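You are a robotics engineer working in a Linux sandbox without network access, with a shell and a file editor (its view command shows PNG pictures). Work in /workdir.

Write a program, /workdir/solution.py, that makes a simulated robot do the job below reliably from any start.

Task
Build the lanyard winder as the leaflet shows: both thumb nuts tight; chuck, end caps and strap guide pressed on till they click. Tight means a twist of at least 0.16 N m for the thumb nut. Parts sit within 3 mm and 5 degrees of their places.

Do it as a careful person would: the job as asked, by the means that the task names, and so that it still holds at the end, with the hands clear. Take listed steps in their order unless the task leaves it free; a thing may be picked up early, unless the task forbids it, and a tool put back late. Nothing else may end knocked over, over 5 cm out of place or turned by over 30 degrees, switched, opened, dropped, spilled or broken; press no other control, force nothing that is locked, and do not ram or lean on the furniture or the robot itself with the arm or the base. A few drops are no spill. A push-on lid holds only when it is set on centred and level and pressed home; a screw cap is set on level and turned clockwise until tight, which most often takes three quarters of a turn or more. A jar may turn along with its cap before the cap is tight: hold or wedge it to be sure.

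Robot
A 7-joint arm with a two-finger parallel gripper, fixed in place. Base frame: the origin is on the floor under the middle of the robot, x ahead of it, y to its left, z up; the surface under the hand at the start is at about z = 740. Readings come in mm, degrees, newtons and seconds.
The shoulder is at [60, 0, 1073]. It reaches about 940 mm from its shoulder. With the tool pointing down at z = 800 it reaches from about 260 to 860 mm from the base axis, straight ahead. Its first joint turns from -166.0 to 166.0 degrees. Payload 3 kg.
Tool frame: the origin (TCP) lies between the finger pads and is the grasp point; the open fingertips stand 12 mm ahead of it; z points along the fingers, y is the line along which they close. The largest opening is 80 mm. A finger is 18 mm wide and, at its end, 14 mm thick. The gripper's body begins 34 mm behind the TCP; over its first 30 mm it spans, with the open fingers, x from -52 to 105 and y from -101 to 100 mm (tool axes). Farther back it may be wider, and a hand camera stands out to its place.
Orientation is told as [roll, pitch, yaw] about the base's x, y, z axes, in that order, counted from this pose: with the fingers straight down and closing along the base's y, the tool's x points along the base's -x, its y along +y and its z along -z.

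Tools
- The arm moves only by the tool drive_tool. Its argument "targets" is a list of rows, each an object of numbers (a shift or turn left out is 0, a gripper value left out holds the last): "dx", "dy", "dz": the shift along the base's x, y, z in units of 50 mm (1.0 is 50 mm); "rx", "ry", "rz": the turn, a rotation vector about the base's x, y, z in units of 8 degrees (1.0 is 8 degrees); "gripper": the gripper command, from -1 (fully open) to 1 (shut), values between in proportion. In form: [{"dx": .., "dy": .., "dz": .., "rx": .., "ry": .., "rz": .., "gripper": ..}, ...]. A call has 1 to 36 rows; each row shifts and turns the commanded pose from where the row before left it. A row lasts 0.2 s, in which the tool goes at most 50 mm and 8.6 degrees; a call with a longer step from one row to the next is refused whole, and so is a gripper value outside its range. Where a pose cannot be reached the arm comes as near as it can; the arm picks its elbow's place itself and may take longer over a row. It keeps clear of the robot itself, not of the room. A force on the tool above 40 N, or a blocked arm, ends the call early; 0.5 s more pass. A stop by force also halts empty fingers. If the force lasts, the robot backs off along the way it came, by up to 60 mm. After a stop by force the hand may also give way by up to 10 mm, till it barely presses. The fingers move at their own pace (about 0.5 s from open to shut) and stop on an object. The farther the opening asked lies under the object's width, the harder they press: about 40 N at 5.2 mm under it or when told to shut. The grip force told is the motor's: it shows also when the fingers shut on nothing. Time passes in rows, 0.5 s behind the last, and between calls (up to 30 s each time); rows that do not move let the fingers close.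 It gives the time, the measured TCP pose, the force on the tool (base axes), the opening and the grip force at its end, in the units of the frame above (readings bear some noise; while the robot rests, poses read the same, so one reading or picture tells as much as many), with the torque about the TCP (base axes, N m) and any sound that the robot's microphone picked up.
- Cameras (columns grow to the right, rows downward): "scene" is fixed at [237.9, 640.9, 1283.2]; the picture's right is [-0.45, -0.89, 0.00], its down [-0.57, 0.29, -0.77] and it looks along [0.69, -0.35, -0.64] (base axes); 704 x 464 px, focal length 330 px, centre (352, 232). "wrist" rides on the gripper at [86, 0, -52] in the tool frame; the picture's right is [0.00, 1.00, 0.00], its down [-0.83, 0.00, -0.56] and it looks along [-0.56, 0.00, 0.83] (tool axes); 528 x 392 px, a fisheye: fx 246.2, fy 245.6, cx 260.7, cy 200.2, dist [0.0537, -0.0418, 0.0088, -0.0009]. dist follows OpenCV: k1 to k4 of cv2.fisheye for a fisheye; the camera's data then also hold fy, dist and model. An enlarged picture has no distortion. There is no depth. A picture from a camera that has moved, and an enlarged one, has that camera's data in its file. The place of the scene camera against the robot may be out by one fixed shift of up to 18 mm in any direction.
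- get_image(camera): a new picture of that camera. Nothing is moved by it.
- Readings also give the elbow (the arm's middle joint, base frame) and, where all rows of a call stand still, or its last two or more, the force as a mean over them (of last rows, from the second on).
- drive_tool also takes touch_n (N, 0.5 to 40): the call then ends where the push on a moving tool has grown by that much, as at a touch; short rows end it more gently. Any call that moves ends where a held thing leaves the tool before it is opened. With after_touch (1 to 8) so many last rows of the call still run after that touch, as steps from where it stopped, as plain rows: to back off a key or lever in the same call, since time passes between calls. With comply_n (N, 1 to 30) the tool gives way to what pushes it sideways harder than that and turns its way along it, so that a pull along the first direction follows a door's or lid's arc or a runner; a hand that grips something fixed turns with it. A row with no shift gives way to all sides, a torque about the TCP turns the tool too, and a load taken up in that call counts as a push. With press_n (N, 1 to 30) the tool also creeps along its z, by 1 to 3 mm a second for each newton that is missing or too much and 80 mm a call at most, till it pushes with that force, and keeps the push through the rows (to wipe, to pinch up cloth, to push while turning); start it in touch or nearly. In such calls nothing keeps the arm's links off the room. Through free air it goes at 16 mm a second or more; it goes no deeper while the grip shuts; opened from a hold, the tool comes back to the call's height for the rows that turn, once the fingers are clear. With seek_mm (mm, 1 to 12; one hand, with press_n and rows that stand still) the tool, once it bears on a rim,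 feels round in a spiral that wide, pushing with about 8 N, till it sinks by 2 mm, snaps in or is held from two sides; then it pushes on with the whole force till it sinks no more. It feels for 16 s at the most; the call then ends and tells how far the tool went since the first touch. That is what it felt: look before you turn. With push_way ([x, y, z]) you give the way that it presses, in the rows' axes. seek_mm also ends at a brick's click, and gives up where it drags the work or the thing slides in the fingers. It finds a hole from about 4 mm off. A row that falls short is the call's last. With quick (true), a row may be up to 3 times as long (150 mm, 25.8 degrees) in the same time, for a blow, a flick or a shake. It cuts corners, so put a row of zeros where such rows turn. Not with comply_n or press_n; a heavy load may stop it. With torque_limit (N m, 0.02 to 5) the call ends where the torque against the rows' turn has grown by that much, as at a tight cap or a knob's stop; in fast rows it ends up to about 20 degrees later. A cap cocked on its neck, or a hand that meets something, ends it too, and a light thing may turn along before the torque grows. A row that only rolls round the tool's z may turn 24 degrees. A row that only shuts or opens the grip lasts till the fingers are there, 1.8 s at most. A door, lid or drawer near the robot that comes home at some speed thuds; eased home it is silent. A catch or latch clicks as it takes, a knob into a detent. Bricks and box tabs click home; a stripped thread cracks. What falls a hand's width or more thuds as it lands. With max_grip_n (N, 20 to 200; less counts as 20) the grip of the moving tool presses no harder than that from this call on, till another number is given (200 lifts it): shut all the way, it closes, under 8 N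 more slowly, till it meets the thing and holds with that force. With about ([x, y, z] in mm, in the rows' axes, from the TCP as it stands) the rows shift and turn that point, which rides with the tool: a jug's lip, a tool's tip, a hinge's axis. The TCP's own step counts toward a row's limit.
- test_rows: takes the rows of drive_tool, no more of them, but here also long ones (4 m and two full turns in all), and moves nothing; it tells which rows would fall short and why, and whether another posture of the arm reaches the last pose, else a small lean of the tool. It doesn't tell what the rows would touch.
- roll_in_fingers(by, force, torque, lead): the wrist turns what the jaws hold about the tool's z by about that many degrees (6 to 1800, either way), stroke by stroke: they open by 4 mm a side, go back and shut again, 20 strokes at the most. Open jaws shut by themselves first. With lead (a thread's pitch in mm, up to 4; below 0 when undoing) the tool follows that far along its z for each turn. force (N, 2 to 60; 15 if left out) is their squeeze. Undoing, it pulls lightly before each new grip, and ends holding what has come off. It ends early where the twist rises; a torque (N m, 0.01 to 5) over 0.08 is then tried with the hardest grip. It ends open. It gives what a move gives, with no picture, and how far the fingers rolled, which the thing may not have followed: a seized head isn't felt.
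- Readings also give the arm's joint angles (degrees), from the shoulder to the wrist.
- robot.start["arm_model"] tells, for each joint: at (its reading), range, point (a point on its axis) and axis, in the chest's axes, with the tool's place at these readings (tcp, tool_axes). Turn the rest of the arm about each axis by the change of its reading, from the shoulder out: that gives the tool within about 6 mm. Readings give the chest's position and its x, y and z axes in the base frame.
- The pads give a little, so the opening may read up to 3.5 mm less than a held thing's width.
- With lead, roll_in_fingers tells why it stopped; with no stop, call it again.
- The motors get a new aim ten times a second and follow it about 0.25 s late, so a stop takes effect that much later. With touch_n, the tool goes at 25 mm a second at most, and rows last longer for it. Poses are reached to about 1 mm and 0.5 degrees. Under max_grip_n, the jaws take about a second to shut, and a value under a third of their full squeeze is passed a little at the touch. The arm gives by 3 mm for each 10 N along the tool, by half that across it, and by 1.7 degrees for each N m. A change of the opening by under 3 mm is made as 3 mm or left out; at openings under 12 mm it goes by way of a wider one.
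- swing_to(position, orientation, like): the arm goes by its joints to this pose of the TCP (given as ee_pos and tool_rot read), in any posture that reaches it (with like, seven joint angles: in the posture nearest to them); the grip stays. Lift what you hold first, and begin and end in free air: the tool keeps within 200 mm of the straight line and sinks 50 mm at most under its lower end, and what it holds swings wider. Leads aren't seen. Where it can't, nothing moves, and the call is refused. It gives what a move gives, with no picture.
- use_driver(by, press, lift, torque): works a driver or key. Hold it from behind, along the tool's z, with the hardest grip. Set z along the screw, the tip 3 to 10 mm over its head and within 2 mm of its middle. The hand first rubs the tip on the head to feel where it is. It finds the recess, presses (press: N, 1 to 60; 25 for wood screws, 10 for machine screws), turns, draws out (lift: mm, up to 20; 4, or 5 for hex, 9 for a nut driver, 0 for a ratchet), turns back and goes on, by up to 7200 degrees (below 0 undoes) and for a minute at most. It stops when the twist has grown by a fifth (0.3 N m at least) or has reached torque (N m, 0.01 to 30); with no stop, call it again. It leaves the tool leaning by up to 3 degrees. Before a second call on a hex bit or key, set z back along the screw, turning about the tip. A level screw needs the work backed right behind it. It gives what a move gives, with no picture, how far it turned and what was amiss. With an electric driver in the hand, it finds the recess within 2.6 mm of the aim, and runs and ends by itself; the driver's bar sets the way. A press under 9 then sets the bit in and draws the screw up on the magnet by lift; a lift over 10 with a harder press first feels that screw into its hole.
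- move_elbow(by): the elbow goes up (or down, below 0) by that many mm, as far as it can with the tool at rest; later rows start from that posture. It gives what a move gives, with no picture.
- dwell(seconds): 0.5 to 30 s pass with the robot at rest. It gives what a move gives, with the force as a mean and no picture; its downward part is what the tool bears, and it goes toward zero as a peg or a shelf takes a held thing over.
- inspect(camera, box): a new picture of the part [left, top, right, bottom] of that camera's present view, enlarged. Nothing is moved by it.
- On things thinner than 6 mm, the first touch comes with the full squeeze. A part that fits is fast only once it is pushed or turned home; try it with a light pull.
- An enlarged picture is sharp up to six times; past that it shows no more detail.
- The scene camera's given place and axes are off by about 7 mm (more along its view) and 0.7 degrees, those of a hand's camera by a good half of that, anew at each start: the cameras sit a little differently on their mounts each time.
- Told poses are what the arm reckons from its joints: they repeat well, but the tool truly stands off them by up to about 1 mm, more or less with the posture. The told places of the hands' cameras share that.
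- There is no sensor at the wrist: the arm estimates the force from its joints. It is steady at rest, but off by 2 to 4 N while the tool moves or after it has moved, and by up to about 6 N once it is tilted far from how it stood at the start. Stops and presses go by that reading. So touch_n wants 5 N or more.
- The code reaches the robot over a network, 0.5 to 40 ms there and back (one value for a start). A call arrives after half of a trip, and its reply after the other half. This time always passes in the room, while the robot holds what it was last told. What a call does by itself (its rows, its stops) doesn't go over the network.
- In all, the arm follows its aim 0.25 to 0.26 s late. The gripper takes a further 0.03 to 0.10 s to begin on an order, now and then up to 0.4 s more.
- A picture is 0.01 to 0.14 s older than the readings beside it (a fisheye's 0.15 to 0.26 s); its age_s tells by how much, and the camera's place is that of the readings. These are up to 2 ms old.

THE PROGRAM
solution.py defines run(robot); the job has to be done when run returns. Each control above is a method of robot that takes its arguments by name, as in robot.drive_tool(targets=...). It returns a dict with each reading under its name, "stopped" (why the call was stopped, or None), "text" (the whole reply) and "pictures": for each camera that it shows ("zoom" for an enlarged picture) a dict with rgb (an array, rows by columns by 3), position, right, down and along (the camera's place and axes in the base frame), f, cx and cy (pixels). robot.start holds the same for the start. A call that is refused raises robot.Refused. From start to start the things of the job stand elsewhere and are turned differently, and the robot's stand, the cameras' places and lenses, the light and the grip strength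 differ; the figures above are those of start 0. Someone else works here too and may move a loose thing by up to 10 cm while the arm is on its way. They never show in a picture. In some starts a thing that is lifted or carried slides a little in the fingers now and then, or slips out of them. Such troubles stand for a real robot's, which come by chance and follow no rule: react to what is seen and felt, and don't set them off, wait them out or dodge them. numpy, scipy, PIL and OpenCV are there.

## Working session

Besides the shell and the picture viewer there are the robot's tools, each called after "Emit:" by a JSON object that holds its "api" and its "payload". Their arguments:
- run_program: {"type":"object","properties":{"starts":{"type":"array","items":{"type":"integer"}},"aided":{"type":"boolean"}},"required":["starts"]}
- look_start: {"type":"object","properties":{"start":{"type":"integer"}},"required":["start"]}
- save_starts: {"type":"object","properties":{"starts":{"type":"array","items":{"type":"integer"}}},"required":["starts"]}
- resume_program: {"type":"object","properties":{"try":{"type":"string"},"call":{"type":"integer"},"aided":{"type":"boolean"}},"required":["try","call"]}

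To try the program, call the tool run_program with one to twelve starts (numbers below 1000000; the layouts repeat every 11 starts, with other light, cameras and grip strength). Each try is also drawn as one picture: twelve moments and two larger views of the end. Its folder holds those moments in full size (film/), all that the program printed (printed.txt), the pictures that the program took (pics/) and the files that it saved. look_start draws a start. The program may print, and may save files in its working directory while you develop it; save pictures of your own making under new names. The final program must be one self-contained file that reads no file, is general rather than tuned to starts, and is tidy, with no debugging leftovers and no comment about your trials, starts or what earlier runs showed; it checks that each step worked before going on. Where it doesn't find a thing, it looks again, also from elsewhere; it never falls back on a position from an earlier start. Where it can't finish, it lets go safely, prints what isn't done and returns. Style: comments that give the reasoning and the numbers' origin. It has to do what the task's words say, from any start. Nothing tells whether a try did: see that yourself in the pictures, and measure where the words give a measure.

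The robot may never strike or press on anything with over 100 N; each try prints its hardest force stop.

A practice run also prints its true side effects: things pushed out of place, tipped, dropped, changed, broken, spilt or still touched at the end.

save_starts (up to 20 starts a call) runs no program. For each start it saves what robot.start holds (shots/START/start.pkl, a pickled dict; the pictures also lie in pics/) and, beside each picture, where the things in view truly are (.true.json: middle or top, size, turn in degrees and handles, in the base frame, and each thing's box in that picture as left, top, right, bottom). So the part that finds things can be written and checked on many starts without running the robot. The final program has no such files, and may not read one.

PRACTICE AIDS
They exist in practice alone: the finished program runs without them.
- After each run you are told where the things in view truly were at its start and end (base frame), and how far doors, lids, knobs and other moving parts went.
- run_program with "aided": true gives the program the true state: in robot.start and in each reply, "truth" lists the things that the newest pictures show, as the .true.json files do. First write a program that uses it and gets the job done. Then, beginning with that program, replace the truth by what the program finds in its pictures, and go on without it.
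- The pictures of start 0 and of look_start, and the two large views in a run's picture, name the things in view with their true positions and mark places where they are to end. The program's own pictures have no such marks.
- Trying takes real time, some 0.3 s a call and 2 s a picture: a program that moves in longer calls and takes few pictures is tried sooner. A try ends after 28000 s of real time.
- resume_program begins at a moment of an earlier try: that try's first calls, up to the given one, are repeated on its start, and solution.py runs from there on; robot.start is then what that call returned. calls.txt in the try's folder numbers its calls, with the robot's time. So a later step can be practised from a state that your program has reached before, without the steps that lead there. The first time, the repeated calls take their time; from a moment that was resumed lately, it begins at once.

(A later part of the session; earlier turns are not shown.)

Emit:
{"api": "run_program", "payload": {"starts": [236,237,238,239,240,241,242,243,244,245,246,247]}}

```text
start 236: the program ran to its end; ended at 1509 s after 854 calls; force stops 0; side effects: none; picture: runs/046_start236/film.png
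truly, at the start (base frame, mm): brass bush middle [636.0, 551.0, 745.0], turned 77.0 degrees; brass bush middle [459.0, 293.0, 745.0], turned 173.0 degrees; brass bush middle [746.0, 234.0, 745.0], turned 60.0 degrees; crank wheel middle [792.0, 485.0, 765.0], turned 164.0 degrees; white gear middle [483.0, 427.0, 752.0], turned 51.0 degrees; blue gear middle [621.0, 618.0, 756.0], turned 122.0 degrees; guide roller middle [519.0, -79.0, 754.0], turned -113.0 degrees; guide roller middle [729.0, -69.0, 754.0], turned -26.0 degrees; guide roller middle [632.0, -277.0, 754.0], turned -155.0 degrees; thumb nut middle [617.0, -150.0, 747.0], turned -150.0 degrees; thumb nut middle [464.0, -264.0, 747.0], turned -152.0 degrees; card chuck middle [448.0, -126.0, 752.0], turned 15.0 degrees; end cap middle [733.0, 69.0, 747.0], turned -73.0 degrees; end cap middle [731.0, 18.0, 747.0], turned 28.0 degrees; end cap middle [596.0, -72.0, 747.0], turned -89.0 degrees; strap guide middle [691.0, -293.0, 750.0], turned 38.0 degrees
truly, at the end (base frame, mm): crank wheel middle [619.0, 270.0, 790.0], turned -91.0 degrees; white gear middle [619.0, 191.0, 777.0], turned 83.0 degrees; blue gear middle [619.0, 146.0, 781.0], turned -18.0 degrees; guide roller middle [648.0, 58.0, 826.0], turned -94.0 degrees; guide roller middle [590.0, 82.0, 826.0], turned 3.0 degrees; guide roller middle [590.0, 35.0, 826.0], turned -84.0 degrees; thumb nut middle [619.0, 270.0, 797.0], turned -100.0 degrees; thumb nut middle [619.0, 191.0, 797.0], turned -89.0 degrees; card chuck middle [619.0, 146.0, 810.0], turned 90.0 degrees; end cap middle [648.0, 59.0, 848.0], turned -22.0 degrees; end cap middle [590.0, 35.0, 848.0], turned 56.0 degrees; end cap middle [590.0, 83.0, 848.0], turned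 -92.0 degrees; strap guide middle [648.0, 7.0, 821.0], turned -90.0 degrees; winder base middle [620.0, 160.0, 795.0], turned -90.0 degrees; winder leaflet middle [879.0, 165.0, 873.0], turned -90.0 degrees
brass bush on gear post 3: the brass bush left the fingers
brass bush on gear post 3: the brass bush left the fingers
blue gear on gear post 3: the blue gear left the fingers
The winder is built: every part was seen on its seat, the nuts are tight and the push fits are home.

start 237: the program ran to its end; ended at 1390 s after 791 calls; force stops 0; side effects: none; picture: runs/046_start237/film.png
truly, at the start (base frame, mm): brass bush middle [502.0, 55.0, 745.0], turned -63.0 degrees; brass bush middle [442.0, 195.0, 745.0], turned -32.0 degrees; brass bush middle [536.0, 440.0, 745.0], turned 87.0 degrees; crank wheel middle [738.0, 415.0, 765.0], turned -89.0 degrees; white gear middle [591.0, 271.0, 752.0], turned -50.0 degrees; blue gear middle [503.0, 303.0, 756.0], turned -21.0 degrees; guide roller middle [618.0, -254.0, 754.0], turned -125.0 degrees; guide roller middle [703.0, -219.0, 754.0], turned -65.0 degrees; guide roller middle [492.0, -298.0, 754.0], turned 122.0 degrees; thumb nut middle [737.0, -288.0, 747.0], turned 168.0 degrees; thumb nut middle [395.0, -285.0, 747.0], turned -8.0 degrees; card chuck middle [508.0, -489.0, 752.0], turned 81.0 degrees; end cap middle [535.0, -238.0, 747.0], turned -96.0 degrees; end cap middle [526.0, -388.0, 747.0], turned 156.0 degrees; strap guide middle [653.0, -328.0, 750.0], turned 72.0 degrees
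truly, at the end (base frame, mm): crank wheel middle [620.0, 120.0, 790.0], turned -89.0 degrees; white gear middle [620.0, 41.0, 777.0], turned -10.0 degrees; blue gear middle [620.0, -4.0, 781.0], turned -169.0 degrees; guide roller middle [648.0, -91.0, 826.0], turned -125.0 degrees; guide roller middle [590.0, -68.0, 826.0], turned -26.0 degrees; guide roller middle [590.0, -115.0, 826.0], turned -178.0 degrees; thumb nut middle [620.0, 120.0, 797.0], turned -139.0 degrees; thumb nut middle [620.0, 41.0, 797.0], turned 63.0 degrees; card chuck middle [620.0, -4.0, 810.0], turned -90.0 degrees; end cap middle [648.0, -91.0, 848.0], turned -132.0 degrees; end cap middle [590.0, -67.0, 848.0], turned -89.0 degrees; end cap middle [590.0, -115.0, 848.0], turned -145.0 degrees; strap guide middle [648.0, -143.0, 821.0], turned -90.0 degrees; winder base middle [620.0, 10.0, 795.0], turned -90.0 degrees; winder leaflet middle [843.0, 58.0, 873.0], turned -95.0 degrees
The winder is built: every part was seen on its seat, the nuts are tight and the push fits are home.

start 238: the program ran to its end; ended at 1337 s after 753 calls; force stops 0; side effects: none; picture: runs/046_start238/film.png
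truly, at the start (base frame, mm): brass bush middle [470.0, 515.0, 745.0], turned -144.0 degrees; brass bush middle [506.0, 334.0, 745.0], turned -45.0 degrees; brass bush middle [731.0, 357.0, 745.0], turned 111.0 degrees; crank wheel middle [636.0, 556.0, 765.0], turned 143.0 degrees; white gear middle [409.0, 427.0, 752.0], turned -14.0 degrees; blue gear middle [449.0, 656.0, 756.0], turned 51.0 degrees; guide roller middle [729.0, 214.0, 754.0], turned -96.0 degrees; guide roller middle [464.0, 277.0, 754.0], turned -79.0 degrees; guide roller middle [744.0, 46.0, 754.0], turned -162.0 degrees; thumb nut middle [486.0, 118.0, 747.0], turned -176.0 degrees; thumb nut middle [606.0, -144.0, 747.0], turned 125.0 degrees; card chuck middle [688.0, -178.0, 752.0], turned -29.0 degrees; end cap middle [740.0, 157.0, 747.0], turned 136.0 degrees; end cap middle [738.0, 119.0, 747.0], turned -129.0 degrees; end cap middle [624.0, -258.0, 747.0], turned -46.0 degrees; strap guide middle [676.0, -298.0, 750.0], turned -123.0 degrees
truly, at the end (base frame, mm): crank wheel middle [620.0, 320.0, 790.0], turned -89.0 degrees; white gear middle [620.0, 241.0, 777.0], turned 11.0 degrees; blue gear middle [620.0, 196.0, 781.0], turned -90.0 degrees; guide roller middle [590.0, 133.0, 826.0], turned 5.0 degrees; guide roller middle [590.0, 84.0, 826.0], turned -80.0 degrees; guide roller middle [648.0, 109.0, 826.0], turned -152.0 degrees; thumb nut middle [619.0, 320.0, 797.0], turned -156.0 degrees; thumb nut middle [620.0, 241.0, 797.0], turned 165.0 degrees; card chuck middle [620.0, 196.0, 810.0], turned 90.0 degrees; end cap middle [648.0, 109.0, 848.0], turned 166.0 degrees; end cap middle [590.0, 133.0, 848.0], turned -133.0 degrees; end cap middle [590.0, 85.0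, 848.0], turned -5.0 degrees; strap guide middle [648.0, 57.0, 821.0], turned -90.0 degrees; winder base middle [620.0, 210.0, 795.0], turned -90.0 degrees; winder leaflet middle [870.0, 297.0, 873.0], turned -91.0 degrees
The winder is built: every part was seen on its seat, the nuts are tight and the push fits are home.

start 239: the program ran to its end; ended at 1486 s after 823 calls; force stops 0; side effects: none; picture: runs/046_start239/film.png
truly, at the start (base frame, mm): brass bush middle [625.0, -52.0, 745.0], turned 127.0 degrees; brass bush middle [775.0, -41.0, 745.0], turned -21.0 degrees; brass bush middle [553.0, -131.0, 745.0], turned -16.0 degrees; crank wheel middle [900.0, -221.0, 765.0], turned -62.0 degrees; white gear middle [889.0, -15.0, 752.0], turned -124.0 degrees; blue gear middle [707.0, 74.0, 756.0], turned -145.0 degrees; guide roller middle [718.0, -373.0, 754.0], turned 51.0 degrees; guide roller middle [382.0, -632.0, 754.0], turned 89.0 degrees; guide roller middle [416.0, -532.0, 754.0], turned -87.0 degrees; thumb nut middle [472.0, -211.0, 747.0], turned -110.0 degrees; thumb nut middle [339.0, -347.0, 747.0], turned -70.0 degrees; card chuck middle [337.0, -703.0, 752.0], turned 143.0 degrees; end cap middle [673.0, -441.0, 747.0], turned -24.0 degrees; end cap middle [458.0, -642.0, 747.0], turned -144.0 degrees; end cap middle [467.0, -495.0, 747.0], turned -103.0 degrees; strap guide middle [205.0, -548.0, 750.0], turned 43.0 degrees
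truly, at the end (base frame, mm): crank wheel middle [700.0, -247.0, 790.0], turned -134.0 degrees; white gear middle [644.0, -303.0, 777.0], turned 78.0 degrees; blue gear middle [612.0, -335.0, 781.0], turned 72.0 degrees; guide roller middle [546.0, -359.0, 826.0], turned 146.0 degrees; guide roller middle [512.0, -393.0, 826.0], turned 144.0 degrees; guide roller middle [571.0, -417.0, 826.0], turned -61.0 degrees; thumb nut middle [700.0, -247.0, 797.0], turned -88.0 degrees; thumb nut middle [644.0, -303.0, 797.0], turned -35.0 degrees; card chuck middle [612.0, -335.0, 810.0], turned 45.0 degrees; end cap middle [571.0, -416.0, 848.0], turned 0.0 degrees; end cap middle [513.0, -392.0, 848.0], turned -108.0 degrees; end cap middle [547.0, -358.0, 848.0], turned -128.0 degrees; strap guide middle [534.0, -453.0, 821.0], turned -135.0 degrees; winder base middle [622.0, -325.0, 795.0], turned -135.0 degrees; winder leaflet middle [756.0, -543.0, 873.0], turned -135.0 degrees
crank wheel on gear post 1: the crank wheel left the fingers
white gear on gear post 2: the white gear left the fingers
chuck on the blue gear: the chuck left the fingers
chuck on the blue gear: the chuck left the fingers
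strap guide on the square post: the strap guide left the fingers
The winder is built: every part was seen on its seat, the nuts are tight and the push fits are home.

start 240: the program ran to its end; ended at 1442 s after 804 calls; force stops 0; side effects: none; picture: runs/046_start240/film.png
truly, at the start (base frame, mm): brass bush middle [501.0, 84.0, 745.0], turned 145.0 degrees; brass bush middle [700.0, 533.0, 745.0], turned -112.0 degrees; brass bush middle [644.0, 344.0, 745.0], turned -160.0 degrees; crank wheel middle [488.0, 281.0, 765.0], turned -159.0 degrees; white gear middle [851.0, 361.0, 752.0], turned -88.0 degrees; blue gear middle [720.0, 320.0, 756.0], turned -7.0 degrees; guide roller middle [841.0, -310.0, 754.0], turned -86.0 degrees; guide roller middle [665.0, -221.0, 754.0], turned -87.0 degrees; guide roller middle [556.0, -222.0, 754.0], turned 25.0 degrees; thumb nut middle [781.0, 81.0, 747.0], turned -152.0 degrees; thumb nut middle [728.0, -279.0, 747.0], turned 78.0 degrees; card chuck middle [585.0, -438.0, 752.0], turned -58.0 degrees; end cap middle [508.0, 21.0, 747.0], turned 112.0 degrees; end cap middle [515.0, -154.0, 747.0], turned -93.0 degrees; end cap middle [668.0, -363.0, 747.0], turned 113.0 degrees; strap guide middle [649.0, -275.0, 750.0], turned 31.0 degrees
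truly, at the end (base frame, mm): crank wheel middle [670.0, 170.0, 790.0], turned -90.0 degrees; white gear middle [670.0, 92.0, 777.0], turned -168.0 degrees; blue gear middle [670.0, 46.0, 781.0], turned -117.0 degrees; guide roller middle [640.0, -65.0, 826.0], turned 142.0 degrees; guide roller middle [640.0, -17.0, 826.0], turned -88.0 degrees; guide roller middle [697.0, -41.0, 826.0], turned 45.0 degrees; thumb nut middle [669.0, 170.0, 797.0], turned -119.0 degrees; thumb nut middle [670.0, 91.0, 797.0], turned 131.0 degrees; card chuck middle [670.0, 46.0, 810.0], turned 90.0 degrees; end cap middle [698.0, -41.0, 848.0], turned 114.0 degrees; end cap middle [640.0, -17.0, 848.0], turned -74.0 degrees; end cap middle [640.0, -65.0, 848.0], turned 163.0 degrees; strap guide middle [698.0, -93.0, 821.0], turned -90.0 degrees; winder base middle [670.0, 60.0, 795.0], turned -90.0 degrees; winder leaflet middle [929.0, 80.0, 873.0], turned -86.0 degrees
The winder is built: every part was seen on its seat, the nuts are tight and the push fits are home.

start 241: the program ran to its end; ended at 2120 s after 1389 calls; force stops 0; side effects: none; picture: runs/046_start241/film.png
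truly, at the start (base frame, mm): brass bush middle [607.0, 547.0, 745.0], turned 121.0 degrees; brass bush middle [538.0, 493.0, 745.0], turned 51.0 degrees; brass bush middle [456.0, 294.0, 745.0], turned -134.0 degrees; crank wheel middle [725.0, 449.0, 765.0], turned 173.0 degrees; white gear middle [380.0, 281.0, 752.0], turned 62.0 degrees; blue gear middle [709.0, 601.0, 756.0], turned -4.0 degrees; guide roller middle [722.0, -123.0, 754.0], turned 107.0 degrees; guide roller middle [663.0, -122.0, 754.0], turned -88.0 degrees; guide roller middle [745.0, 69.0, 754.0], turned -9.0 degrees; thumb nut middle [402.0, -230.0, 747.0], turned 140.0 degrees; thumb nut middle [511.0, 60.0, 747.0], turned 6.0 degrees; card chuck middle [760.0, -228.0, 752.0], turned -158.0 degrees; end cap middle [492.0, -20.0, 747.0], turned -64.0 degrees; end cap middle [472.0, -138.0, 747.0], turned -11.0 degrees; end cap middle [461.0, -243.0, 747.0], turned -64.0 degrees; strap guide middle [657.0, -211.0, 750.0], turned -146.0 degrees
truly, at the end (base frame, mm): crank wheel middle [620.0, 220.0, 790.0], turned -91.0 degrees; white gear middle [620.0, 141.0, 777.0], turned 102.0 degrees; blue gear middle [620.0, 96.0, 781.0], turned 66.0 degrees; guide roller middle [590.0, -15.0, 826.0], turned 150.0 degrees; guide roller middle [648.0, 9.0, 826.0], turned -49.0 degrees; guide roller middle [590.0, 33.0, 826.0], turned 22.0 degrees; thumb nut middle [620.0, 141.0, 797.0], turned -170.0 degrees; thumb nut middle [620.0, 220.0, 797.0], turned 46.0 degrees; card chuck middle [620.0, 96.0, 810.0], turned 90.0 degrees; end cap middle [590.0, 33.0, 848.0], turned -62.0 degrees; end cap middle [648.0, 9.0, 848.0], turned 6.0 degrees; end cap middle [578.0, -20.0, 847.0], turned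 -58.0 degrees; strap guide middle [657.0, -211.0, 750.0], turned -146.0 degrees; winder base middle [620.0, 110.0, 795.0], turned -90.0 degrees; winder leaflet middle [885.0, 131.0, 873.0], turned -92.0 degrees
end cap on roller post 3: the end cap left the fingers
end cap on roller post 3: the end cap does not find its post
end cap on roller post 3: the end cap is not on its post
end cap on roller post 3: no end cap lies within reach
end cap on roller post 3: no end cap is to be seen
end cap on roller post 3: no end cap lies within reach
end cap on roller post 3: no end cap lies within reach
end cap on roller post 3: no end cap is to be seen
Stopped: end cap on roller post 3 failed 8 times. Not done: end cap on roller post 3; strap guide on the square post

start 242: the program ran to its end; ended at 1316 s after 732 calls; force stops 0; side effects: none; picture: runs/046_start242/film.png
truly, at the start (base frame, mm): brass bush middle [638.0, 246.0, 745.0], turned -23.0 degrees; brass bush middle [513.0, -21.0, 745.0], turned -148.0 degrees; brass bush middle [752.0, 237.0, 745.0], turned 12.0 degrees; crank wheel middle [520.0, 312.0, 765.0], turned -171.0 degrees; white gear middle [660.0, 355.0, 752.0], turned 151.0 degrees; blue gear middle [629.0, 488.0, 756.0], turned 36.0 degrees; guide roller middle [503.0, -458.0, 754.0], turned -123.0 degrees; guide roller middle [624.0, -283.0, 754.0], turned 19.0 degrees; guide roller middle [502.0, -270.0, 754.0], turned 95.0 degrees; thumb nut middle [386.0, -165.0, 747.0], turned -88.0 degrees; thumb nut middle [452.0, -63.0, 747.0], turned 31.0 degrees; card chuck middle [711.0, -530.0, 752.0], turned -66.0 degrees; end cap middle [435.0, 70.0, 747.0], turned 94.0 degrees; end cap middle [513.0, -127.0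, 747.0], turned -100.0 degrees; end cap middle [460.0, -393.0, 747.0], turned -166.0 degrees; strap guide middle [720.0, -437.0, 750.0], turned 114.0 degrees
truly, at the end (base frame, mm): crank wheel middle [620.0, 120.0, 790.0], turned -90.0 degrees; white gear middle [619.0, 41.0, 777.0], turned -167.0 degrees; blue gear middle [619.0, -4.0, 781.0], turned -118.0 degrees; guide roller middle [590.0, -115.0, 826.0], turned -44.0 degrees; guide roller middle [590.0, -67.0, 826.0], turned 69.0 degrees; guide roller middle [647.0, -91.0, 826.0], turned 115.0 degrees; thumb nut middle [620.0, 41.0, 797.0], turned -19.0 degrees; thumb nut middle [619.0, 120.0, 797.0], turned 93.0 degrees; card chuck middle [619.0, -4.0, 810.0], turned -90.0 degrees; end cap middle [648.0, -91.0, 848.0], turned 92.0 degrees; end cap middle [590.0, -67.0, 848.0], turned -21.0 degrees; end cap middle [590.0, -115.0, 848.0], turned -111.0 degrees; strap guide middle [648.0, -143.0, 821.0], turned -90.0 degrees; winder base middle [620.0, 10.0, 795.0], turned -90.0 degrees; winder leaflet middle [882.0, 6.0, 873.0], turned -89.0 degrees
The winder is built: every part was seen on its seat, the nuts are tight and the push fits are home.

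start 243: the program ran to its end; ended at 1531 s after 886 calls; force stops 0; side effects: none; picture: runs/046_start243/film.png
truly, at the start (base frame, mm): brass bush middle [437.0, 208.0, 745.0], turned -130.0 degrees; brass bush middle [569.0, 447.0, 745.0], turned 99.0 degrees; brass bush middle [517.0, 569.0, 745.0], turned -160.0 degrees; crank wheel middle [754.0, 484.0, 765.0], turned -113.0 degrees; white gear middle [606.0, 541.0, 752.0], turned -12.0 degrees; blue gear middle [415.0, 379.0, 756.0], turned 137.0 degrees; guide roller middle [433.0, -176.0, 754.0], turned -21.0 degrees; guide roller middle [717.0, 28.0, 754.0], turned 93.0 degrees; guide roller middle [606.0, -189.0, 754.0], turned -60.0 degrees; thumb nut middle [474.0, 41.0, 747.0], turned -137.0 degrees; thumb nut middle [786.0, -261.0, 747.0], turned -19.0 degrees; card chuck middle [431.0, -54.0, 752.0], turned -126.0 degrees; end cap middle [501.0, 151.0, 747.0], turned -123.0 degrees; end cap middle [534.0, -77.0, 747.0], turned -105.0 degrees; end cap middle [605.0, -142.0, 747.0], turned 153.0 degrees; strap guide middle [755.0, -124.0, 750.0], turned -95.0 degrees
truly, at the end (base frame, mm): crank wheel middle [619.0, 320.0, 790.0], turned -92.0 degrees; white gear middle [620.0, 242.0, 777.0], turned 16.0 degrees; blue gear middle [620.0, 196.0, 781.0], turned 6.0 degrees; guide roller middle [590.0, 85.0, 826.0], turned 40.0 degrees; guide roller middle [589.0, 133.0, 826.0], turned 123.0 degrees; guide roller middle [648.0, 109.0, 826.0], turned 11.0 degrees; thumb nut middle [620.0, 320.0, 797.0], turned -117.0 degrees; thumb nut middle [620.0, 241.0, 797.0], turned 32.0 degrees; card chuck middle [620.0, 196.0, 810.0], turned -90.0 degrees; end cap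 middle [590.0, 133.0, 848.0], turned -102.0 degrees; end cap middle [648.0, 109.0, 848.0], turned -85.0 degrees; end cap middle [590.0, 85.0, 848.0], turned -178.0 degrees; strap guide middle [648.0, 57.0, 821.0], turned -90.0 degrees; winder base middle [620.0, 210.0, 795.0], turned -90.0 degrees; winder leaflet middle [864.0, 158.0, 873.0], turned -96.0 degrees
brass bush on gear post 3: the brass bush left the fingers
brass bush on gear post 3: the brass bush left the fingers
crank wheel on gear post 1: the crank wheel left the fingers
chuck on the blue gear: the chuck left the fingers
chuck on the blue gear: the chuck left the fingers
The winder is built: every part was seen on its seat, the nuts are tight and the push fits are home.

start 244: the program ran to its end; ended at 1335 s after 744 calls; force stops 0; side effects: none; picture: runs/046_start244/film.png
truly, at the start (base frame, mm): brass bush middle [593.0, -134.0, 745.0], turned -117.0 degrees; brass bush middle [617.0, 21.0, 745.0], turned 75.0 degrees; brass bush middle [917.0, -36.0, 745.0], turned -157.0 degrees; crank wheel middle [857.0, -140.0, 765.0], turned 155.0 degrees; white gear middle [621.0, -78.0, 752.0], turned 37.0 degrees; blue gear middle [716.0, -172.0, 756.0], turned -121.0 degrees; guide roller middle [622.0, -471.0, 754.0], turned -155.0 degrees; guide roller middle [506.0, -632.0, 754.0], turned 160.0 degrees; guide roller middle [390.0, -258.0, 754.0], turned 127.0 degrees; thumb nut middle [124.0, -614.0, 747.0], turned 147.0 degrees; thumb nut middle [478.0, -233.0, 747.0], turned 19.0 degrees; card chuck middle [361.0, -640.0, 752.0], turned -38.0 degrees; end cap middle [312.0, -481.0, 747.0], turned 34.0 degrees; end cap middle [422.0, -585.0, 747.0], turned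 -142.0 degrees; end cap middle [336.0, -509.0, 747.0], turned -8.0 degrees; strap guide middle [408.0, -691.0, 750.0], turned 32.0 degrees
truly, at the end (base frame, mm): crank wheel middle [664.0, -282.0, 790.0], turned -134.0 degrees; white gear middle [609.0, -338.0, 777.0], turned 78.0 degrees; blue gear middle [576.0, -370.0, 781.0], turned 97.0 degrees; guide roller middle [511.0, -393.0, 826.0], turned -119.0 degrees; guide roller middle [477.0, -427.0, 826.0], turned -157.0 degrees; guide roller middle [535.0, -452.0, 826.0], turned 121.0 degrees; thumb nut middle [609.0, -338.0, 797.0], turned -99.0 degrees; thumb nut middle [664.0, -282.0, 797.0], turned 35.0 degrees; card chuck middle [576.0, -370.0, 810.0], turned -135.0 degrees; end cap middle [477.0, -428.0, 848.0], turned 70.0 degrees; end cap middle [535.0, -452.0, 848.0], turned -127.0 degrees; end cap middle [511.0, -394.0, 848.0], turned 17.0 degrees; strap guide middle [499.0, -489.0, 821.0], turned -135.0 degrees; winder base middle [587.0, -360.0, 795.0], turned -135.0 degrees; winder leaflet middle [789.0, -535.0, 873.0], turned -133.0 degrees
The winder is built: every part was seen on its seat, the nuts are tight and the push fits are home.

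start 245: the program ran to its end; ended at 1415 s after 775 calls; force stops 1, the hardest at 40 N; side effects: none; picture: runs/046_start245/film.png
truly, at the start (base frame, mm): brass bush middle [698.0, -100.0, 745.0], turned 102.0 degrees; brass bush middle [548.0, -237.0, 745.0], turned 4.0 degrees; brass bush middle [398.0, -309.0, 745.0], turned 121.0 degrees; crank wheel middle [902.0, -291.0, 765.0], turned 21.0 degrees; white gear middle [807.0, -47.0, 752.0], turned 124.0 degrees; blue gear middle [619.0, -161.0, 756.0], turned -150.0 degrees; guide roller middle [580.0, -554.0, 754.0], turned 5.0 degrees; guide roller middle [441.0, -635.0, 754.0], turned 92.0 degrees; guide roller middle [312.0, -376.0, 754.0], turned -95.0 degrees; thumb nut middle [211.0, -453.0, 747.0], turned -14.0 degrees; thumb nut middle [344.0, -536.0, 747.0], turned 30.0 degrees; card chuck middle [288.0, -814.0, 752.0], turned 18.0 degrees; end cap middle [360.0, -600.0, 747.0], turned -114.0 degrees; end cap middle [275.0, -501.0, 747.0], turned 25.0 degrees; end cap middle [451.0, -702.0, 747.0], turned 26.0 degrees; strap guide middle [161.0, -728.0, 750.0], turned -157.0 degrees
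truly, at the end (base frame, mm): crank wheel middle [629.0, -318.0, 790.0], turned -130.0 degrees; white gear middle [574.0, -374.0, 777.0], turned 159.0 degrees; blue gear middle [541.0, -406.0, 781.0], turned 82.0 degrees; guide roller middle [476.0, -430.0, 826.0], turned 60.0 degrees; guide roller middle [442.0, -463.0, 826.0], turned 148.0 degrees; guide roller middle [500.0, -487.0, 826.0], turned -90.0 degrees; thumb nut middle [574.0, -374.0, 797.0], turned 45.0 degrees; thumb nut middle [629.0, -318.0, 797.0], turned 56.0 degrees; card chuck middle [541.0, -406.0, 810.0], turned 45.0 degrees; end cap middle [476.0, -429.0, 848.0], turned -88.0 degrees; end cap middle [500.0, -487.0, 848.0], turned 51.0 degrees; end cap middle [442.0, -463.0, 848.0], turned 140.0 degrees; strap guide middle [463.0, -524.0, 821.0], turned -135.0 degrees; winder base middle [552.0, -396.0, 795.0], turned -135.0 degrees; winder leaflet middle [729.0, -597.0, 873.0], turned -134.0 degrees
The winder is built: every part was seen on its seat, the nuts are tight and the push fits are home.

start 246: the program ran to its end; ended at 1545 s after 876 calls; force stops 0; side effects: none; picture: runs/046_start246/film.png
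truly, at the start (base frame, mm): brass bush middle [463.0, 216.0, 745.0], turned -148.0 degrees; brass bush middle [441.0, 11.0, 745.0], turned -2.0 degrees; brass bush middle [718.0, 268.0, 745.0], turned -5.0 degrees; crank wheel middle [824.0, 417.0, 765.0], turned -38.0 degrees; white gear middle [580.0, 412.0, 752.0], turned -96.0 degrees; blue gear middle [573.0, 554.0, 756.0], turned -33.0 degrees; guide roller middle [785.0, -166.0, 754.0], turned 2.0 degrees; guide roller middle [641.0, -195.0, 754.0], turned -2.0 degrees; guide roller middle [589.0, -213.0, 754.0], turned 135.0 degrees; thumb nut middle [495.0, -73.0, 747.0], turned 38.0 degrees; thumb nut middle [665.0, -433.0, 747.0], turned -77.0 degrees; card chuck middle [471.0, -294.0, 752.0], turned 165.0 degrees; end cap middle [762.0, 17.0, 747.0], turned -144.0 degrees; end cap middle [744.0, -104.0, 747.0], turned 128.0 degrees; end cap middle [561.0, -410.0, 747.0], turned 5.0 degrees; strap guide middle [698.0, -365.0, 750.0], turned 38.0 degrees
truly, at the end (base frame, mm): crank wheel middle [619.0, 170.0, 790.0], turned -89.0 degrees; white gear middle [620.0, 92.0, 777.0], turned -34.0 degrees; blue gear middle [620.0, 46.0, 781.0], turned 167.0 degrees; guide roller middle [590.0, -65.0, 826.0], turned 42.0 degrees; guide roller middle [590.0, -17.0, 826.0], turned 7.0 degrees; guide roller middle [648.0, -41.0, 826.0], turned 155.0 degrees; thumb nut middle [619.0, 170.0, 797.0], turned 81.0 degrees; thumb nut middle [620.0, 91.0, 797.0], turned 23.0 degrees; card chuck middle [620.0, 46.0, 810.0], turned -90.0 degrees; end cap middle [648.0, -41.0, 848.0], turned -143.0 degrees; end cap middle [590.0, -17.0, 848.0], turned 107.0 degrees; end cap middle [590.0, -65.0, 848.0], turned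 65.0 degrees; strap guide middle [648.0, -93.0, 821.0], turned 180.0 degrees; winder base middle [620.0, 60.0, 795.0], turned -90.0 degrees; winder leaflet middle [885.0, 102.0, 873.0], turned -90.0 degrees
chuck on the blue gear: the chuck left the fingers
strap guide on the square post: the strap guide left the fingers
The winder is built: every part was seen on its seat, the nuts are tight and the push fits are home.

start 247: the program ran to its end; ended at 1620 s after 888 calls; force stops 0; side effects: none; picture: runs/046_start247/film.png
truly, at the start (base frame, mm): brass bush middle [636.0, 551.0, 745.0], turned 77.0 degrees; brass bush middle [459.0, 293.0, 745.0], turned 173.0 degrees; brass bush middle [746.0, 234.0, 745.0], turned 60.0 degrees; crank wheel middle [792.0, 485.0, 765.0], turned 164.0 degrees; white gear middle [483.0, 427.0, 752.0], turned 51.0 degrees; blue gear middle [621.0, 618.0, 756.0], turned 122.0 degrees; guide roller middle [519.0, -79.0, 754.0], turned -113.0 degrees; guide roller middle [729.0, -69.0, 754.0], turned -26.0 degrees; guide roller middle [632.0, -277.0, 754.0], turned -155.0 degrees; thumb nut middle [617.0, -150.0, 747.0], turned -150.0 degrees; thumb nut middle [464.0, -264.0, 747.0], turned -152.0 degrees; card chuck middle [448.0, -126.0, 752.0], turned 15.0 degrees; end cap middle [733.0, 69.0, 747.0], turned -73.0 degrees; end cap middle [731.0, 18.0, 747.0], turned 28.0 degrees; end cap middle [596.0, -72.0, 747.0], turned -89.0 degrees; strap guide middle [691.0, -293.0, 750.0], turned 38.0 degrees
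truly, at the end (base frame, mm): crank wheel middle [620.0, 270.0, 790.0], turned -91.0 degrees; white gear middle [620.0, 191.0, 777.0], turned 83.0 degrees; blue gear middle [620.0, 145.0, 781.0], turned 111.0 degrees; guide roller middle [648.0, 59.0, 826.0], turned 3.0 degrees; guide roller middle [590.0, 82.0, 826.0], turned 3.0 degrees; guide roller middle [590.0, 34.0, 826.0], turned -85.0 degrees; thumb nut middle [619.0, 270.0, 797.0], turned -111.0 degrees; thumb nut middle [620.0, 191.0, 797.0], turned -94.0 degrees; card chuck middle [620.0, 145.0, 810.0], turned 91.0 degrees; end cap middle [648.0, 59.0, 848.0], turned -23.0 degrees; end cap middle [590.0, 35.0, 848.0], turned 58.0 degrees; end cap middle [590.0, 83.0, 848.0], turned -101.0 degrees; strap guide middle [648.0, 7.0, 821.0], turned -90.0 degrees; winder base middle [620.0, 160.0, 795.0], turned -90.0 degrees; winder leaflet middle [879.0, 165.0, 873.0], turned -90.0 degrees
blue gear on gear post 3: the blue gear left the fingers
chuck on the blue gear: the chuck left the fingers
roller on roller post 2: the roller left the fingers
The winder is built: every part was seen on its seat, the nuts are tight and the push fits are home.
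```

```bash
cd /workdir && ls runs | tail -14 && cat runs/046_start241/printed.txt && tail -60 runs/046_start241/calls.txt && ls runs/046_start241 && ls runs/046_start241/pics | tail -80
```

```text
044_start235
045_start233
046_start236
046_start237
046_start238
046_start239
046_start240
046_start241
046_start242
046_start243
046_start244
046_start245
046_start246
046_start247
end cap on roller post 3: the end cap left the fingers
end cap on roller post 3: the end cap does not find its post
end cap on roller post 3: the end cap is not on its post
end cap on roller post 3: no end cap lies within reach
end cap on roller post 3: no end cap is to be seen
end cap on roller post 3: no end cap lies within reach
end cap on roller post 3: no end cap lies within reach
end cap on roller post 3: no end cap is to be seen
Stopped: end cap on roller post 3 failed 8 times. Not done: end cap on roller post 3; strap guide on the square post
1330 2048.8 s inspect
1331 2052.4 s drive_tool
1332 2053.4 s dwell
1333 2053.4 s inspect
1334 2054.8 s drive_tool
1335 2055.8 s dwell
1336 2055.8 s inspect
1337 2058.4 s drive_tool
1338 2059.4 s dwell
1339 2059.4 s inspect
1340 2061.2 s drive_tool
1341 2062.2 s dwell
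1342 2062.2 s inspect
1343 2065.3 s drive_tool
1344 2066.3 s dwell
1345 2066.3 s inspect
1346 2068.4 s drive_tool
1347 2069.4 s dwell
1348 2069.4 s inspect
1349 2071.2 s drive_tool
1350 2072.2 s dwell
1351 2072.2 s inspect
1352 2076.0 s drive_tool
1353 2077.0 s dwell
1354 2077.0 s inspect
1355 2083.2 s drive_tool
1356 2084.2 s dwell
1357 2084.2 s inspect
1358 2088.3 s drive_tool
1359 2089.3 s dwell
1360 2089.3 s inspect
1361 2091.1 s drive_tool
1362 2092.1 s dwell
1363 2092.1 s inspect
1364 2093.9 s drive_tool
1365 2095.0 s dwell
1366 2095.0 s inspect
1367 2096.6 s drive_tool
1368 2097.4 s move_elbow
1369 2098.4 s dwell
1370 2098.4 s inspect
1371 2100.3 s drive_tool
1372 2101.3 s dwell
1373 2101.3 s inspect
1374 2104.2 s drive_tool
1375 2105.2 s dwell
1376 2105.2 s inspect
1377 2107.8 s drive_tool
1378 2108.9 s dwell
1379 2108.9 s inspect
1380 2110.8 s drive_tool
1381 2111.8 s dwell
1382 2111.8 s inspect
1383 2113.6 s drive_tool
1384 2114.6 s dwell
1385 2114.6 s inspect
1386 2116.2 s drive_tool
1387 2117.2 s dwell
1388 2117.2 s inspect
1389 2120.0 s drive_tool
calls.txt
film
film.png
pics
printed.txt
solution.py
879_zoom.json
879_zoom.png
882_zoom.json
882_zoom.png
885_zoom.json
885_zoom.png
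888_zoom.json
888_zoom.png
891_zoom.json
891_zoom.png
894_zoom.json
894_zoom.png
898_zoom.json
898_zoom.png
901_zoom.json
901_zoom.png
904_zoom.json
904_zoom.png
907_zoom.json
907_zoom.png
910_zoom.json
910_zoom.png
913_zoom.json
913_zoom.png
916_zoom.json
916_zoom.png
919_zoom.json
919_zoom.png
922_zoom.json
922_zoom.png
925_zoom.json
925_zoom.png
928_zoom.json
928_zoom.png
931_zoom.json
931_zoom.png
934_zoom.json
934_zoom.png
937_zoom.json
937_zoom.png
940_zoom.json
940_zoom.png
943_zoom.json
943_zoom.png
946_zoom.json
946_zoom.png
949_zoom.json
949_zoom.png
952_zoom.json
952_zoom.png
955_zoom.json
955_zoom.png
958_zoom.json
958_zoom.png
962_zoom.json
962_zoom.png
965_zoom.json
965_zoom.png
968_zoom.json
968_zoom.png
971_zoom.json
971_zoom.png
974_zoom.json
974_zoom.png
977_zoom.json
977_zoom.png
981_zoom.json
981_zoom.png
984_zoom.json
984_zoom.png
987_zoom.json
987_zoom.png
990_zoom.json
990_zoom.png
993_zoom.json
993_zoom.png
996_zoom.json
996_zoom.png
999_zoom.json
999_zoom.png
```

View /workdir/runs/046_start241/film.png

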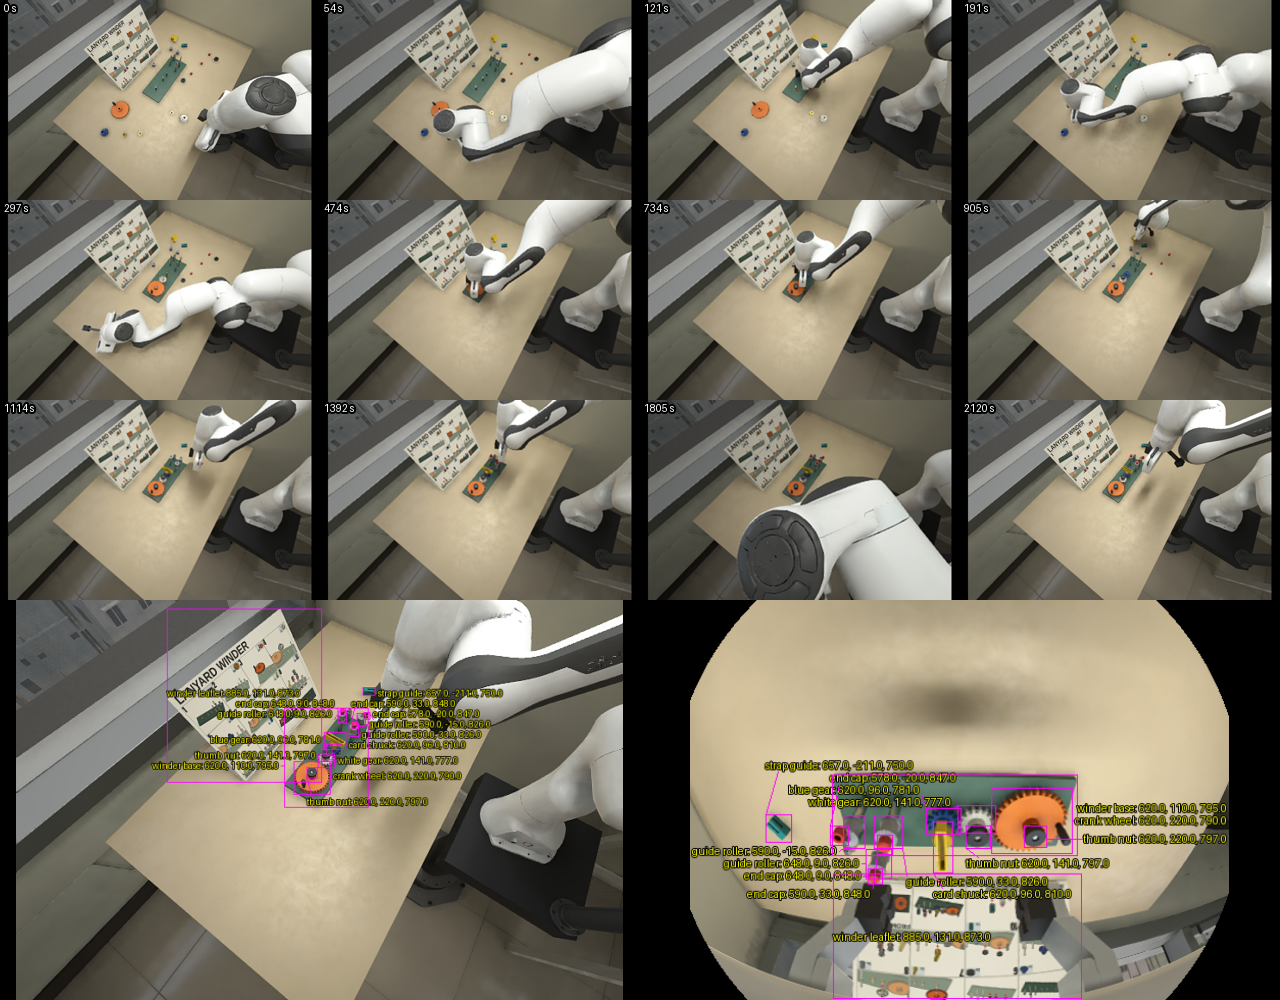

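```bash
cd /workdir; wc -l src/*.py
```

```text
    91 src/10_head.py
   214 src/20_shapes.py
   181 src/30_vision.py
   165 src/40_scene.py
   318 src/50_finding.py
   134 src/60_arm.py
   392 src/70_plans.py
   622 src/80_job.py
  2117 total
```

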